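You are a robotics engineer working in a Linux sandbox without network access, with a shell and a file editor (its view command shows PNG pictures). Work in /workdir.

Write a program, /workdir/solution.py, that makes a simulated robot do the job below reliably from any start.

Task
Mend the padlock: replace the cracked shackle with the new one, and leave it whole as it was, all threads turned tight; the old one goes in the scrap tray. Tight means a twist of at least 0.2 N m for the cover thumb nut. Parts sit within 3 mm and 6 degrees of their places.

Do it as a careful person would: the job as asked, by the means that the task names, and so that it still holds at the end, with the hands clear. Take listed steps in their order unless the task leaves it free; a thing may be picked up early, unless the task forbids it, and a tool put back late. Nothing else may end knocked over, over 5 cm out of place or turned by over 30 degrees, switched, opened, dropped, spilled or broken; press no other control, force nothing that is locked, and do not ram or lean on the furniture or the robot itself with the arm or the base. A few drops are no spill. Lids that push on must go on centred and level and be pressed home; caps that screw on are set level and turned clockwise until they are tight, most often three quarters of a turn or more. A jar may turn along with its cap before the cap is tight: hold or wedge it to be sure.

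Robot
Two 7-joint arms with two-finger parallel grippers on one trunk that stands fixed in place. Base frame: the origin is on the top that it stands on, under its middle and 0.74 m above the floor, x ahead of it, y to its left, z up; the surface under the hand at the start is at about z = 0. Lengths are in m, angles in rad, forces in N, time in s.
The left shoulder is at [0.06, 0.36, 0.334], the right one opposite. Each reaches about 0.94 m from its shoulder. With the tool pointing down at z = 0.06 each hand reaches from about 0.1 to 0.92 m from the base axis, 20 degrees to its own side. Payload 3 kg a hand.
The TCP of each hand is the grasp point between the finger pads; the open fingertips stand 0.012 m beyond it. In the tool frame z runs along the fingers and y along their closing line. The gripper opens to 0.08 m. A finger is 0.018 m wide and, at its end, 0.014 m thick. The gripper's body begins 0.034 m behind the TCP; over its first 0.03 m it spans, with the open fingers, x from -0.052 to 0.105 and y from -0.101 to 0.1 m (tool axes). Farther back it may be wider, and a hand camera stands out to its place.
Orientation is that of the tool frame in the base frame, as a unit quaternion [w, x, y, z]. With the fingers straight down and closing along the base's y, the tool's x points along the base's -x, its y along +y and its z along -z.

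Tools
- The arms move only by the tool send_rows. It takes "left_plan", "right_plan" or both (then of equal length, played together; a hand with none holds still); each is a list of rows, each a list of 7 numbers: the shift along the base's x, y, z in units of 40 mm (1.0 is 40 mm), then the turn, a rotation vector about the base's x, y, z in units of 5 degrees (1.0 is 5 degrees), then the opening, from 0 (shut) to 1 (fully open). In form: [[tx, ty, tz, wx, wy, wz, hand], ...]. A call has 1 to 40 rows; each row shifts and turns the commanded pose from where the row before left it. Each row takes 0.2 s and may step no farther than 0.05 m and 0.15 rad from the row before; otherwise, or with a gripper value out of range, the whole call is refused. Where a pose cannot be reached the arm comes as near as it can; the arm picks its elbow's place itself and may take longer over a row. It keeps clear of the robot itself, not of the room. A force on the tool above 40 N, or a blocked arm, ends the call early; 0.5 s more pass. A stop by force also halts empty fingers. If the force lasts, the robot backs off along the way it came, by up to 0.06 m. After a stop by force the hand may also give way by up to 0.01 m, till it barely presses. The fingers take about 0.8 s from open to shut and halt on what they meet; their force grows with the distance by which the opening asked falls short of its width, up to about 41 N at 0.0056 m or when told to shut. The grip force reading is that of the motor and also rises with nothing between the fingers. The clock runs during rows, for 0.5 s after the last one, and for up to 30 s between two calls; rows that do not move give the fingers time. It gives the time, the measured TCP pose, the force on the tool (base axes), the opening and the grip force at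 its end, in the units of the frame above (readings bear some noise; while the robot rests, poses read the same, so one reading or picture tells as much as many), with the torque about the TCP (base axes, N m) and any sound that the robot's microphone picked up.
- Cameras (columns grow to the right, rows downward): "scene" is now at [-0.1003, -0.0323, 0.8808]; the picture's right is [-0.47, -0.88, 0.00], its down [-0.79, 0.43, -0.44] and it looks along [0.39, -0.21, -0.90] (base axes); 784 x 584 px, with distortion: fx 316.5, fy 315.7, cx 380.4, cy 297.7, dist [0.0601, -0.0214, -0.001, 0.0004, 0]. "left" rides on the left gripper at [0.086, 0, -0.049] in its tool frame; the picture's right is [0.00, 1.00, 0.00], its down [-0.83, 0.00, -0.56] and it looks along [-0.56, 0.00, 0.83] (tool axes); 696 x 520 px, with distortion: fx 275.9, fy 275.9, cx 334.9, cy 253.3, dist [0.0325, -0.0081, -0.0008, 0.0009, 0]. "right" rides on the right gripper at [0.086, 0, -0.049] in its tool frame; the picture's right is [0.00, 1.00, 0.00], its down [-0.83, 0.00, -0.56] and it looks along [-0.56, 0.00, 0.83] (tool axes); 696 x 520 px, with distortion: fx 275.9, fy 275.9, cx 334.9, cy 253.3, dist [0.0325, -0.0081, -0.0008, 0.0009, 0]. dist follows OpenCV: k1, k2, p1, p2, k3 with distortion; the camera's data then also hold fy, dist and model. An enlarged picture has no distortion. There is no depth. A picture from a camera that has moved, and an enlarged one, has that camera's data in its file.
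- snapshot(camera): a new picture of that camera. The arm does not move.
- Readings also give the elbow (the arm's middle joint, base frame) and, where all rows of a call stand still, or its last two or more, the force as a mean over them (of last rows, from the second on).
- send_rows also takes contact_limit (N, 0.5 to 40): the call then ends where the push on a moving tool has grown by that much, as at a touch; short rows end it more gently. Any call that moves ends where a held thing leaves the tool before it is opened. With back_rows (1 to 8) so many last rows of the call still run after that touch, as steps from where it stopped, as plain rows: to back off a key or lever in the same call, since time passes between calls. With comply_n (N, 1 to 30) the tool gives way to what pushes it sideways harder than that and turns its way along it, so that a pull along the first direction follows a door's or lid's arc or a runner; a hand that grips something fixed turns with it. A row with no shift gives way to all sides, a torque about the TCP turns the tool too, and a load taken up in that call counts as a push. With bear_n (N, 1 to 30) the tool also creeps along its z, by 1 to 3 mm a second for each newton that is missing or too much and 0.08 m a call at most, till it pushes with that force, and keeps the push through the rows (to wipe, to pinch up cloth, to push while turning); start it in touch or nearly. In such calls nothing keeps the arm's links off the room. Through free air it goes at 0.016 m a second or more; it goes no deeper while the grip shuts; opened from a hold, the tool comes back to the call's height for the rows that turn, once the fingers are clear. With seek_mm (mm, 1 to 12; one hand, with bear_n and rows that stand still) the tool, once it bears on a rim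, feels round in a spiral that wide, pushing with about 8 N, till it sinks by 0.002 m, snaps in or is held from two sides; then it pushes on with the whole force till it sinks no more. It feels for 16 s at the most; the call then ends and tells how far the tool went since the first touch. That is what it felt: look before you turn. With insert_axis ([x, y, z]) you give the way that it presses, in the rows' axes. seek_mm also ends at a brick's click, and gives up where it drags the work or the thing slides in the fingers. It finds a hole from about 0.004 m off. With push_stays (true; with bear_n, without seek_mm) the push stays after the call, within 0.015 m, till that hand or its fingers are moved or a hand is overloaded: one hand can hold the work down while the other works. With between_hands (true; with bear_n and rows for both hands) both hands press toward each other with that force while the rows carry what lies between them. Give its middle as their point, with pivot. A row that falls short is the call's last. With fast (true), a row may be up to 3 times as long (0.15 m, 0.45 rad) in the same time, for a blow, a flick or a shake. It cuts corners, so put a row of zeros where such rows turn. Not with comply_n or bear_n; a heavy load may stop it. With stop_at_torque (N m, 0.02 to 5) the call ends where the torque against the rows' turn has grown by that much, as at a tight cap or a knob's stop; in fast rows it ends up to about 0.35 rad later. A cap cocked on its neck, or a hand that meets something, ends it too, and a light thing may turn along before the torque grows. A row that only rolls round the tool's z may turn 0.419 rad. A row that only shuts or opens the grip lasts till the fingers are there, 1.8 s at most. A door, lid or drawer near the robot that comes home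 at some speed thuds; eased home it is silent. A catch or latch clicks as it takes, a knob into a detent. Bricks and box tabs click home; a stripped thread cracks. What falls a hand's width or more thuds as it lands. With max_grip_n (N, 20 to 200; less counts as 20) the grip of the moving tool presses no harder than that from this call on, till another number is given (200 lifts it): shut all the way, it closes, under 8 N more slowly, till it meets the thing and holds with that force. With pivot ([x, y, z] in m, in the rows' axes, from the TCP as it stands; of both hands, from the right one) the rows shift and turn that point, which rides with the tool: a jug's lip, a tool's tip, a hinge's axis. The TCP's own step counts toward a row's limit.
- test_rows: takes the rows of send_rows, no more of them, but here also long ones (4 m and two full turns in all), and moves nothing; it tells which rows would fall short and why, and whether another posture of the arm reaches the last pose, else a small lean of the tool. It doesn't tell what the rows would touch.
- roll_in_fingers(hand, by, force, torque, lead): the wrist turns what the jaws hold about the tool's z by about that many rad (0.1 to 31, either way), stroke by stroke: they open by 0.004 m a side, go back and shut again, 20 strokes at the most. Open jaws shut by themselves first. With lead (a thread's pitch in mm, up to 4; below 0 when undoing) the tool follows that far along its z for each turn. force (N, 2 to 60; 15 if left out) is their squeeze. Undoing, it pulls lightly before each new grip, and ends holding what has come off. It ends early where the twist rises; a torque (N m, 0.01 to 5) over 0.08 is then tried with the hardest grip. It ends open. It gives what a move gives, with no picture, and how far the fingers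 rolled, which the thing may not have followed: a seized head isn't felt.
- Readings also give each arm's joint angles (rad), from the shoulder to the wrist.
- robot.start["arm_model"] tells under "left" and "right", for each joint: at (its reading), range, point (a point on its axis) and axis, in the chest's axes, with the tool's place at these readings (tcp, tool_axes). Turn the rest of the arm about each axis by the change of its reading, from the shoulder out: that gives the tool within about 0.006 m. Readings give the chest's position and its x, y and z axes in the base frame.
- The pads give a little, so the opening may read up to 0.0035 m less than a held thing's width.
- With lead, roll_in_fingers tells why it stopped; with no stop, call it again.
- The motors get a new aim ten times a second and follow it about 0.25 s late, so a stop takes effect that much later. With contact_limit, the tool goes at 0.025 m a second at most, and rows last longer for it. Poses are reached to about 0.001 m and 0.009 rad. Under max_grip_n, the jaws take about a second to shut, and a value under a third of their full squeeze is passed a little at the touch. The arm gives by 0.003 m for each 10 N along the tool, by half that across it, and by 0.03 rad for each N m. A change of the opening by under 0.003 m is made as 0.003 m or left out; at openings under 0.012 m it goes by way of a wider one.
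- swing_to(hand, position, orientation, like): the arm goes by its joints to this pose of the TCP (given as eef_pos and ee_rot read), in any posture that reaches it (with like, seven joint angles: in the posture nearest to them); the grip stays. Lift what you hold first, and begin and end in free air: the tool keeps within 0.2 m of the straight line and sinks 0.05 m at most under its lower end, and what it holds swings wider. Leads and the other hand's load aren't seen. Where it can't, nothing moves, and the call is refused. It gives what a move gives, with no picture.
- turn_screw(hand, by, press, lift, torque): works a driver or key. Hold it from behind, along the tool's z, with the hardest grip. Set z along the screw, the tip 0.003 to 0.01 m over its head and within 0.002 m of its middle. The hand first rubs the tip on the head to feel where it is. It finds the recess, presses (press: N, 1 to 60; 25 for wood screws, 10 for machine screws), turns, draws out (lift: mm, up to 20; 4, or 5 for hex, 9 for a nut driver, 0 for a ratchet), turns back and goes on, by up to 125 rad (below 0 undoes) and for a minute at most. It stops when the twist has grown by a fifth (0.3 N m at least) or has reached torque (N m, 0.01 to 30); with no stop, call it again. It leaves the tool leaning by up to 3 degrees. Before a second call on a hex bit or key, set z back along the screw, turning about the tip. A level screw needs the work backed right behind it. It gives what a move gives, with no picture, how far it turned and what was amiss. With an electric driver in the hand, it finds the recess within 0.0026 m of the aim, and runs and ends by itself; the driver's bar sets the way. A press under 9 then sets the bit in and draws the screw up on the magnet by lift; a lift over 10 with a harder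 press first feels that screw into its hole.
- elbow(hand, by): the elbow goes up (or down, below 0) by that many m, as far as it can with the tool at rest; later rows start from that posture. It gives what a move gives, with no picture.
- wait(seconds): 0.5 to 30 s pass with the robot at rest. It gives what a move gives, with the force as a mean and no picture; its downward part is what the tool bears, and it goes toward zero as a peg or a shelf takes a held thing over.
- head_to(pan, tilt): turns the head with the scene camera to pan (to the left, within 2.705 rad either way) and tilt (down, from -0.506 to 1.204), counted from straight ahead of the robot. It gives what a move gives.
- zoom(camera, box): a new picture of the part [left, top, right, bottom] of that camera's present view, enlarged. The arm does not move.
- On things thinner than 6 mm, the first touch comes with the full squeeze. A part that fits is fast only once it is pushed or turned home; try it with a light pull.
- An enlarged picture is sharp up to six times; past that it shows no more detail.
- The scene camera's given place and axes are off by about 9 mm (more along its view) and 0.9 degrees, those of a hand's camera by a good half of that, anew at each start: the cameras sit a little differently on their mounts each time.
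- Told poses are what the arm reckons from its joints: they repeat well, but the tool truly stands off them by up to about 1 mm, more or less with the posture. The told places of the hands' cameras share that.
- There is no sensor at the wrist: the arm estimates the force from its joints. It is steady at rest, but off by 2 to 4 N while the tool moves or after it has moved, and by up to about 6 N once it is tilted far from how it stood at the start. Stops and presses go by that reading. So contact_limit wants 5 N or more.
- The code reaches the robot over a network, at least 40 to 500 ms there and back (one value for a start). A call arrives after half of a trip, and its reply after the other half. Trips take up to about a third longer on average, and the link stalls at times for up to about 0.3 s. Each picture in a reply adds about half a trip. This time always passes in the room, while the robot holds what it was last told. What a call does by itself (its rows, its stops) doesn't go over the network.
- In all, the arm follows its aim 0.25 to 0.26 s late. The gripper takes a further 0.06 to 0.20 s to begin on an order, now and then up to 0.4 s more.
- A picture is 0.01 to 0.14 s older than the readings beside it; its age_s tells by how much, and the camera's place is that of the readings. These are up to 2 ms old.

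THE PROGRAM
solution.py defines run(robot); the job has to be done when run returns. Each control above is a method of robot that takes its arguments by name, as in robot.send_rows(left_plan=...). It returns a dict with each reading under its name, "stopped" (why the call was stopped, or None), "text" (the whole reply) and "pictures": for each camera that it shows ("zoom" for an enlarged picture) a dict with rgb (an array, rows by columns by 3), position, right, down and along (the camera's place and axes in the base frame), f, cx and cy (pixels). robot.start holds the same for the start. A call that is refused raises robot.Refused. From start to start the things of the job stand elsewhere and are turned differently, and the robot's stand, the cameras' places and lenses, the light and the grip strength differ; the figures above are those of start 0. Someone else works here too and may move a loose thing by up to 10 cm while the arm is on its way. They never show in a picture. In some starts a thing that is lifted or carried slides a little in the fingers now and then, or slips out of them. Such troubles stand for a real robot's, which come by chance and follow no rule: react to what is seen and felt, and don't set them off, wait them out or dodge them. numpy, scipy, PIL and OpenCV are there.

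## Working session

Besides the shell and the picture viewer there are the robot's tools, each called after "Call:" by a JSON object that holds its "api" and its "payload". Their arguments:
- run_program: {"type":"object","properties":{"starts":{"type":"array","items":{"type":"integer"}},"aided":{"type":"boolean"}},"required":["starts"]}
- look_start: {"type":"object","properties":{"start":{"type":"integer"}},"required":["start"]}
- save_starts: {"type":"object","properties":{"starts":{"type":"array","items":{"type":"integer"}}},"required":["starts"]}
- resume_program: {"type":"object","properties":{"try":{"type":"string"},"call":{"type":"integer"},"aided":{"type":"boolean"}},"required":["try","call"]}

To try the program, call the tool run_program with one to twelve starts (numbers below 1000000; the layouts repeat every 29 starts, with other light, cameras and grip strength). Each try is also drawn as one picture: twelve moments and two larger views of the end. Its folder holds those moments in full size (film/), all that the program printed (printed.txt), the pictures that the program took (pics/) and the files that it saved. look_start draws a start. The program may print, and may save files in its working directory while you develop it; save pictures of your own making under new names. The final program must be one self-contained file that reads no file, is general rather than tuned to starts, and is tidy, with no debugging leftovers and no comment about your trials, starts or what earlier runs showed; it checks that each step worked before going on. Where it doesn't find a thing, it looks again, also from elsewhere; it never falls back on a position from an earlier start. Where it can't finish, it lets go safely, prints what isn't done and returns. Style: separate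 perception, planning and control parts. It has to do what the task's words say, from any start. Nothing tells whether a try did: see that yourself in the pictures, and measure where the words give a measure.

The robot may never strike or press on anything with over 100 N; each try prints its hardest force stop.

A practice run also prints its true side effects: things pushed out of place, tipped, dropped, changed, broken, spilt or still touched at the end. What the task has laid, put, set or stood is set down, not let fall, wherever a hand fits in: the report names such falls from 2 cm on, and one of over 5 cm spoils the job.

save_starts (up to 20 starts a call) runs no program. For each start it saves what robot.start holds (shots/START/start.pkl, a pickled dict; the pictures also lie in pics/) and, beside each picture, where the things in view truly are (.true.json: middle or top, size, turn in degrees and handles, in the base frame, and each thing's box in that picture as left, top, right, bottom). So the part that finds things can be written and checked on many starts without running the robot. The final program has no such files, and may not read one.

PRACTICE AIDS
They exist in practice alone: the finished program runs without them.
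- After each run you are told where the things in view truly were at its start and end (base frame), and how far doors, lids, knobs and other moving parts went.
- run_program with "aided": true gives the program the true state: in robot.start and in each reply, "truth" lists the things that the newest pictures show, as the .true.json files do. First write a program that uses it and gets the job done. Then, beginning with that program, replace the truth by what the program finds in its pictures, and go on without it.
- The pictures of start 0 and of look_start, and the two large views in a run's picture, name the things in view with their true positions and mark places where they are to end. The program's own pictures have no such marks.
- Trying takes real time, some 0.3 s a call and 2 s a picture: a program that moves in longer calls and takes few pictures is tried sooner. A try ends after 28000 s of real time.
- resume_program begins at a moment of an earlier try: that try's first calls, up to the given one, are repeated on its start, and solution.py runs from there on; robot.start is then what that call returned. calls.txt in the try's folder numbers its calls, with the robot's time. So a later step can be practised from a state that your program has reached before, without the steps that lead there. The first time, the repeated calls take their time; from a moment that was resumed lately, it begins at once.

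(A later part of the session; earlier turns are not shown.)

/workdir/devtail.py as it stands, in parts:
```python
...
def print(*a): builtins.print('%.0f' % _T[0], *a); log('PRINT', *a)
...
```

Call:
{"api": "run_program", "payload": {"starts": [78,79,58,61,62,68,73,77,82,85], "aided": false}}

```text
start 78: the program ran to its end; ended at 668 s after 572 calls; force stops 0; side effects: none; picture: runs/028_start78/film.png
truly, at the start (base frame, m): new shackle middle [0.176, 0.203, 0.016], turned -141.0 degrees; padlock cover middle [0.158, -0.03, 0.031], turned -90.0 degrees; cover thumb nut middle [0.147, -0.03, 0.042], turned -90.0 degrees; cracked shackle middle [0.183, -0.03, 0.021], turned -90.0 degrees; mend scrap top [0.178, -0.202, 0.015], turned -90.0 degrees; padlock leaflet middle [0.436, 0.073, 0.133], turned -80.0 degrees; scrap tray middle [0.178, -0.202, 0.023], turned -90.0 degrees
truly, at the end (base frame, m): new shackle middle [0.183, -0.03, 0.021], turned -90.0 degrees; padlock cover middle [0.158, -0.03, 0.031], turned -91.0 degrees; cover thumb nut middle [0.147, -0.03, 0.041], turned -105.0 degrees; cracked shackle middle [0.178, -0.205, 0.02], turned -180.0 degrees; mend scrap top [0.178, -0.202, 0.015], turned -90.0 degrees
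The thumb nut is down and bore 0.33 N m.
The padlock is mended.

start 79: the program ran to its end; ended at 835 s after 592 calls; force stops 0; side effects: none; picture: runs/028_start79/film.png
truly, at the start (base frame, m): new shackle middle [0.277, 0.111, 0.014], turned 1.0 degrees; padlock cover middle [0.158, -0.03, 0.031], turned -90.0 degrees; cover thumb nut middle [0.147, -0.03, 0.042], turned -90.0 degrees; cracked shackle middle [0.183, -0.03, 0.021], turned -90.0 degrees; mend scrap top [0.178, -0.202, 0.015], turned -90.0 degrees; padlock leaflet middle [0.458, -0.009, 0.133], turned -81.0 degrees
truly, at the end (base frame, m): new shackle middle [0.183, -0.03, 0.021], turned -90.0 degrees; padlock cover middle [0.158, -0.031, 0.031], turned -91.0 degrees; cover thumb nut middle [0.147, -0.03, 0.041], turned -75.0 degrees; cracked shackle middle [0.177, -0.204, 0.02], turned -180.0 degrees; mend scrap top [0.178, -0.202, 0.015], turned -90.0 degrees
The thumb nut is down and bore 0.26 N m.
The padlock is mended.

start 58: the program ran to its end; ended at 694 s after 571 calls; force stops 0; side effects: none; picture: runs/028_start58/film.png
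truly, at the start (base frame, m): new shackle middle [0.256, 0.155, 0.016], turned 31.0 degrees; padlock cover middle [0.158, -0.03, 0.031], turned -90.0 degrees; cover thumb nut middle [0.147, -0.03, 0.042], turned -90.0 degrees; cracked shackle middle [0.183, -0.03, 0.021], turned -90.0 degrees; mend scrap top [0.178, -0.202, 0.015], turned -90.0 degrees; padlock leaflet middle [0.467, -0.029, 0.133], turned -88.0 degrees; anchor leaflet middle [0.639, -0.03, 0.813], turned -90.0 degrees; scrap tray middle [0.178, -0.202, 0.023], turned -90.0 degrees
truly, at the end (base frame, m): new shackle middle [0.184, -0.03, 0.021], turned -89.0 degrees; padlock cover middle [0.159, -0.031, 0.031], turned -91.0 degrees; cover thumb nut middle [0.147, -0.03, 0.041], turned -101.0 degrees; cracked shackle middle [0.179, -0.204, 0.02], turned 180.0 degrees; mend scrap top [0.178, -0.202, 0.015], turned -90.0 degrees
The thumb nut is down and bore 0.31 N m.
The padlock is mended.

start 61: the program ran to its end; ended at 760 s after 571 calls; force stops 0; side effects: none; picture: runs/028_start61/film.png
truly, at the start (base frame, m): new shackle middle [0.255, 0.122, 0.018], turned -68.0 degrees; padlock cover middle [0.158, -0.03, 0.031], turned -90.0 degrees; cover thumb nut middle [0.147, -0.03, 0.042], turned -90.0 degrees; cracked shackle middle [0.183, -0.03, 0.021], turned -90.0 degrees; mend scrap top [0.178, -0.202, 0.015], turned -90.0 degrees; padlock leaflet middle [0.443, -0.114, 0.133], turned -88.0 degrees
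truly, at the end (base frame, m): new shackle middle [0.183, -0.03, 0.021], turned -90.0 degrees; padlock cover middle [0.158, -0.03, 0.031], turned -91.0 degrees; cover thumb nut middle [0.147, -0.03, 0.041], turned -57.0 degrees; cracked shackle middle [0.179, -0.204, 0.02], turned 180.0 degrees; mend scrap top [0.178, -0.202, 0.015], turned -90.0 degrees; padlock leaflet middle [0.443, -0.114, 0.133], turned -88.0 degrees
The thumb nut is down and bore 0.28 N m.
The padlock is mended.

start 62: the program ran to its end; ended at 563 s after 447 calls; force stops 0; side effects: none; picture: runs/028_start62/film.png
truly, at the start (base frame, m): new shackle middle [0.107, 0.138, 0.016], turned -35.0 degrees; padlock cover middle [0.158, -0.03, 0.031], turned -90.0 degrees; cover thumb nut middle [0.147, -0.03, 0.042], turned -90.0 degrees; cracked shackle middle [0.183, -0.03, 0.021], turned -90.0 degrees; mend scrap top [0.178, -0.202, 0.015], turned -90.0 degrees; padlock leaflet middle [0.452, 0.028, 0.133], turned -81.0 degrees
truly, at the end (base frame, m): new shackle middle [0.184, -0.03, 0.021], turned -90.0 degrees; padlock cover middle [0.159, -0.031, 0.031], turned -91.0 degrees; cover thumb nut middle [0.147, -0.03, 0.041], turned -55.0 degrees; cracked shackle middle [0.179, -0.204, 0.02], turned -180.0 degrees; mend scrap top [0.178, -0.202, 0.015], turned -90.0 degrees
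The thumb nut is down and bore 0.31 N m.
The padlock is mended.

start 68: the program ran to its end; ended at 660 s after 523 calls; force stops 0; side effects: none; picture: runs/028_start68/film.png
truly, at the start (base frame, m): new shackle middle [0.216, 0.148, 0.02], turned 71.0 degrees; padlock cover middle [0.158, -0.03, 0.031], turned -90.0 degrees; cover thumb nut middle [0.147, -0.03, 0.042], turned -90.0 degrees; cracked shackle middle [0.183, -0.03, 0.021], turned -90.0 degrees; mend scrap top [0.178, -0.202, 0.015], turned -90.0 degrees; padlock leaflet middle [0.428, -0.12, 0.133], turned -93.0 degrees
truly, at the end (base frame, m): new shackle middle [0.183, -0.03, 0.021], turned -90.0 degrees; padlock cover middle [0.158, -0.03, 0.031], turned -92.0 degrees; cover thumb nut middle [0.147, -0.03, 0.041], turned -36.0 degrees; cracked shackle middle [0.179, -0.204, 0.02], turned 179.0 degrees; mend scrap top [0.178, -0.202, 0.015], turned -90.0 degrees; padlock leaflet middle [0.428, -0.12, 0.133], turned -93.0 degrees
The thumb nut is down and bore 0.29 N m.
The padlock is mended.

start 73: the program ran to its end; ended at 622 s after 493 calls; force stops 0; side effects: none; picture: runs/028_start73/film.png
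truly, at the start (base frame, m): new shackle middle [0.204, 0.109, 0.021], turned 28.0 degrees; padlock cover middle [0.158, -0.03, 0.031], turned -90.0 degrees; cover thumb nut middle [0.147, -0.03, 0.042], turned -90.0 degrees; cracked shackle middle [0.183, -0.03, 0.021], turned -90.0 degrees; mend scrap top [0.178, -0.202, 0.015], turned -90.0 degrees; padlock leaflet middle [0.451, -0.038, 0.133], turned -92.0 degrees
truly, at the end (base frame, m): new shackle middle [0.183, -0.03, 0.021], turned -90.0 degrees; padlock cover middle [0.158, -0.03, 0.031], turned -92.0 degrees; cover thumb nut middle [0.147, -0.03, 0.041], turned 173.0 degrees; cracked shackle middle [0.178, -0.203, 0.02], turned 180.0 degrees; mend scrap top [0.178, -0.202, 0.015], turned -90.0 degrees
The thumb nut is down and bore 0.28 N m.
The padlock is mended.

start 77: the program ran to its end; ended at 851 s after 505 calls; force stops 0; side effects: none; picture: runs/028_start77/film.png
truly, at the start (base frame, m): new shackle middle [0.156, 0.129, 0.025], turned -108.0 degrees; padlock cover middle [0.158, -0.03, 0.031], turned -90.0 degrees; cover thumb nut middle [0.147, -0.03, 0.042], turned -90.0 degrees; cracked shackle middle [0.183, -0.03, 0.021], turned -90.0 degrees; mend scrap top [0.178, -0.202, 0.015], turned -90.0 degrees; padlock leaflet middle [0.415, -0.143, 0.133], turned -95.0 degrees
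truly, at the end (base frame, m): new shackle middle [0.183, -0.03, 0.021], turned -90.0 degrees; padlock cover middle [0.158, -0.029, 0.031], turned -91.0 degrees; cover thumb nut middle [0.147, -0.03, 0.041], turned -36.0 degrees; cracked shackle middle [0.178, -0.205, 0.02], turned 179.0 degrees; mend scrap top [0.178, -0.202, 0.015], turned -90.0 degrees; padlock leaflet middle [0.415, -0.143, 0.133], turned -95.0 degrees
The thumb nut is down and bore 0.28 N m.
The padlock is mended.

start 82: the program ran to its end; ended at 765 s after 477 calls; force stops 0; side effects: none; picture: runs/028_start82/film.png
truly, at the start (base frame, m): new shackle middle [0.164, 0.147, 0.021], turned 143.0 degrees; padlock cover middle [0.158, -0.03, 0.031], turned -90.0 degrees; cover thumb nut middle [0.147, -0.03, 0.042], turned -90.0 degrees; cracked shackle middle [0.183, -0.03, 0.021], turned -90.0 degrees; mend scrap top [0.178, -0.202, 0.015], turned -90.0 degrees; padlock leaflet middle [0.425, 0.073, 0.133], turned -96.0 degrees
truly, at the end (base frame, m): new shackle middle [0.184, -0.03, 0.021], turned -90.0 degrees; padlock cover middle [0.159, -0.03, 0.031], turned -91.0 degrees; cover thumb nut middle [0.147, -0.03, 0.041], turned -130.0 degrees; cracked shackle middle [0.178, -0.203, 0.02], turned 180.0 degrees; mend scrap top [0.178, -0.202, 0.015], turned -90.0 degrees
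The thumb nut is down and bore 0.33 N m.
The padlock is mended.

start 85: the program ran to its end; ended at 818 s after 538 calls; force stops 0; side effects: none; picture: runs/028_start85/film.png
truly, at the start (base frame, m): new shackle middle [0.194, 0.188, 0.019], turned -143.0 degrees; padlock cover middle [0.158, -0.03, 0.031], turned -90.0 degrees; cover thumb nut middle [0.147, -0.03, 0.042], turned -90.0 degrees; cracked shackle middle [0.183, -0.03, 0.021], turned -90.0 degrees; mend scrap top [0.178, -0.202, 0.015], turned -90.0 degrees; padlock leaflet middle [0.424, -0.01, 0.133], turned -83.0 degrees
truly, at the end (base frame, m): new shackle middle [0.183, -0.03, 0.021], turned -90.0 degrees; padlock cover middle [0.159, -0.03, 0.031], turned -91.0 degrees; cover thumb nut middle [0.147, -0.03, 0.041], turned -47.0 degrees; cracked shackle middle [0.179, -0.205, 0.02], turned -180.0 degrees; mend scrap top [0.178, -0.202, 0.015], turned -90.0 degrees
The thumb nut is down and bore 0.30 N m.
The padlock is mended.
```

```bash
cd /workdir; for s in 78 79 58 61 62 68 73 77 82 85; do echo "== $s"; cat runs/028_start$s/printed.txt; done; cmp solution.py runs/028_start78/solution.py && echo same; python3 - <<'EOF'
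from PIL import Image
import glob
im=Image.open('runs/028_start78/film.png'); print(im.size)
print(sorted(glob.glob('runs/028_start78/film/*')))
EOF
```

```text
== 78
The thumb nut is down and bore 0.33 N m.
The padlock is mended.
== 79
The thumb nut is down and bore 0.26 N m.
The padlock is mended.
== 58
The thumb nut is down and bore 0.31 N m.
The padlock is mended.
== 61
The thumb nut is down and bore 0.28 N m.
The padlock is mended.
== 62
The thumb nut is down and bore 0.31 N m.
The padlock is mended.
== 68
The thumb nut is down and bore 0.29 N m.
The padlock is mended.
== 73
The thumb nut is down and bore 0.28 N m.
The padlock is mended.
== 77
The thumb nut is down and bore 0.28 N m.
The padlock is mended.
== 82
The thumb nut is down and bore 0.33 N m.
The padlock is mended.
== 85
The thumb nut is down and bore 0.30 N m.
The padlock is mended.
same
(1280, 1000)
['runs/028_start78/film/00_0s.png', 'runs/028_start78/film/01_31s.png', 'runs/028_start78/film/02_61s.png', 'runs/028_start78/film/03_78s.png', 'runs/028_start78/film/04_115s.png', 'runs/028_start78/film/05_166s.png', 'runs/028_start78/film/06_230s.png', 'runs/028_start78/film/07_315s.png', 'runs/028_start78/film/08_433s.png', 'runs/028_start78/film/09_510s.png', 'runs/028_start78/film/10_600s.png', 'runs/028_start78/film/11_668s.png']
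```

View /workdir/runs/028_start79/film.png

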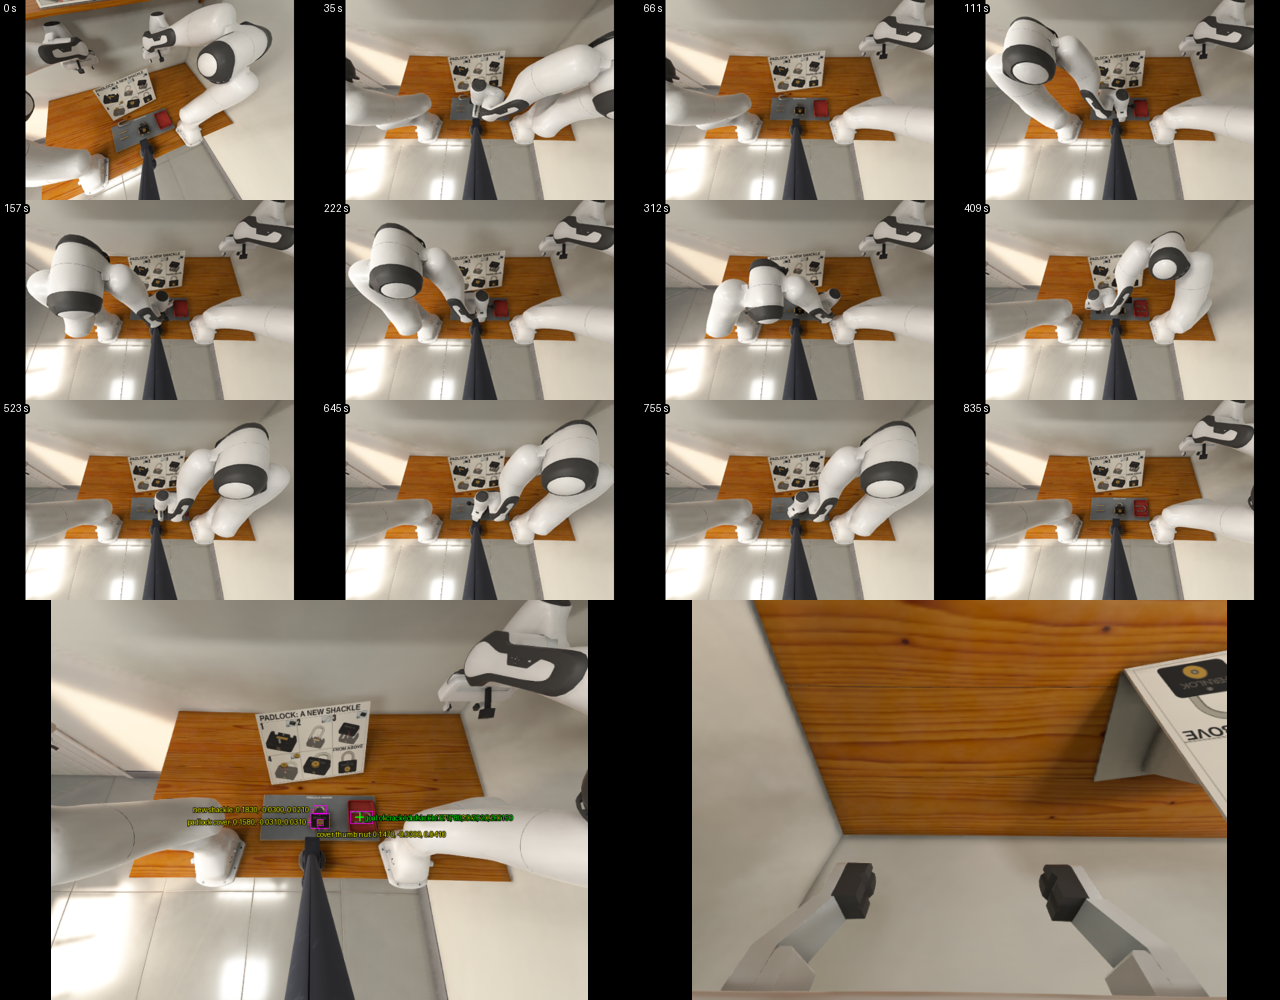

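```bash
cd /workdir; python3 - <<'EOF'
from PIL import Image, ImageDraw
import glob
S=[78,79,58,61,62,68,73,77,82,85]
W=Image.new('RGB',(5*300,2*420),'black')
for i,s in enumerate(S):
    d=f'runs/028_start{s}'
    z=sorted(glob.glob(d+'/pics/*zoom*.png'))
    x,y=(i%5)*300,(i//5)*420
    for k,p in enumerate((z[-4] if len(z)>3 else z[0], z[-1])):
        im=Image.open(p).convert('RGB'); im.thumbnail((298,208)); W.paste(im,(x,y+k*210))
    ImageDraw.Draw(W).text((x+4,y+4),str(s),fill='yellow')
W.save('end_028.png')
EOF
grep -n -i "start [0-9]\|trial\b\|debug\|todo\|earlier run" solution.py | head; head -20 solution.py
```

```text
1350:TRAVEL, CARRY, TRIAL = (45 * MM, 0.135), (18 * MM, 0.12), (0.1, 0.6)
1432:        rows = [row for leg in self.legs(corners) for row in self.rows_between(*leg, TRIAL)]
"""Mend a padlock: replace its cracked shackle with the new one.

The thumb nut is unscrewed and the cover lifted off, both are laid on the repair board, the old
shackle goes into the scrap tray, the new one into the case, and cover and nut go back on.

The parts of this file, in order:
  geometry     poses and their arithmetic
  perception   models of the parts, a search for them in pictures and a fit to their edges
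  planning     where to grip a part and where to lay it down, clear of everything else
  control      the motions of an arm
  the job      the steps, each checked before the next
"""

from contextlib import suppress
from dataclasses import dataclass, replace

import cv2
import numpy as np
from scipy.ndimage import binary_fill_holes
from scipy.optimize import least_squares
```

View /workdir/end_028.png

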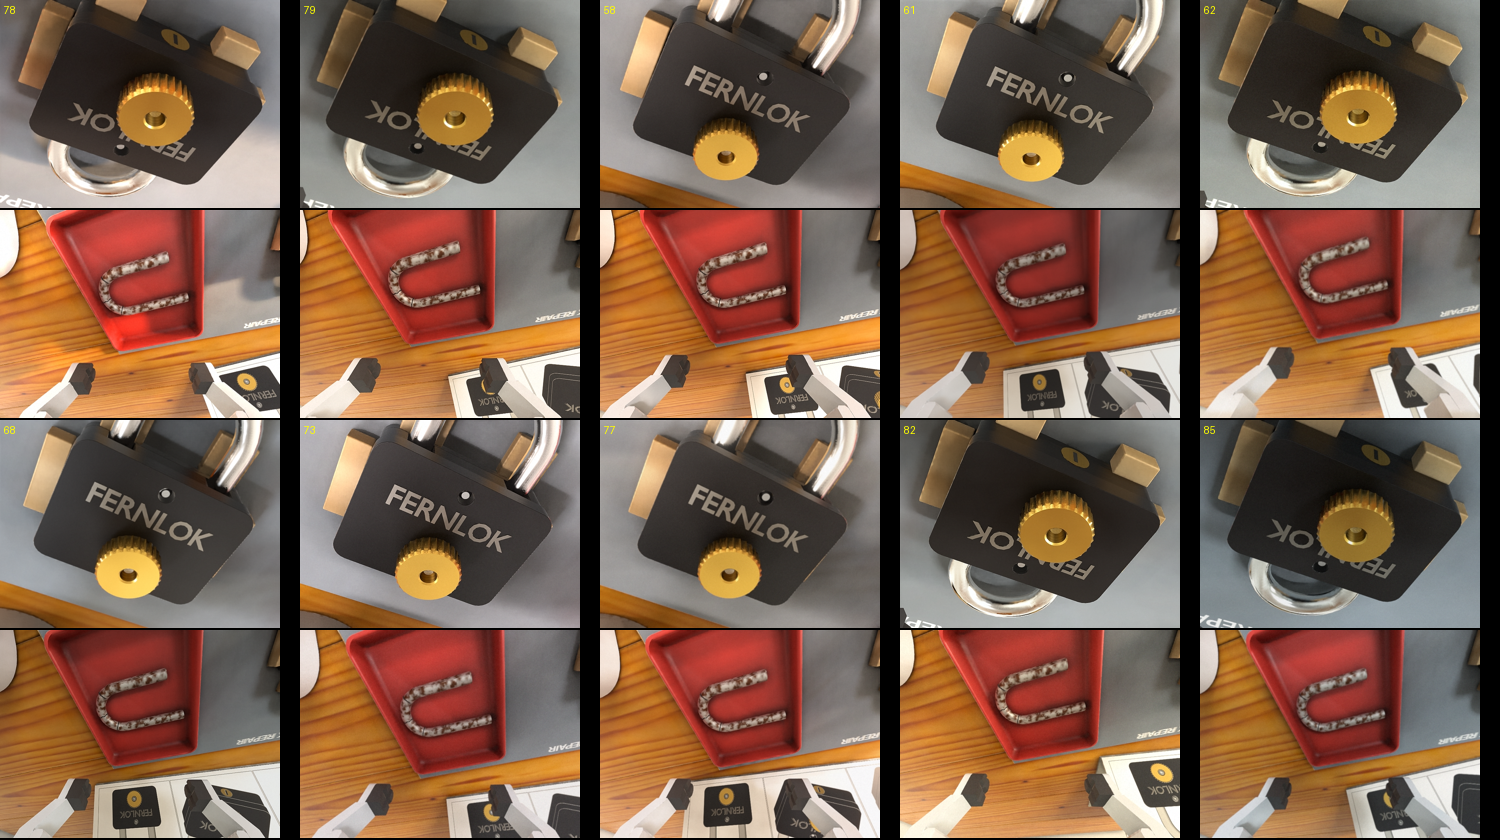

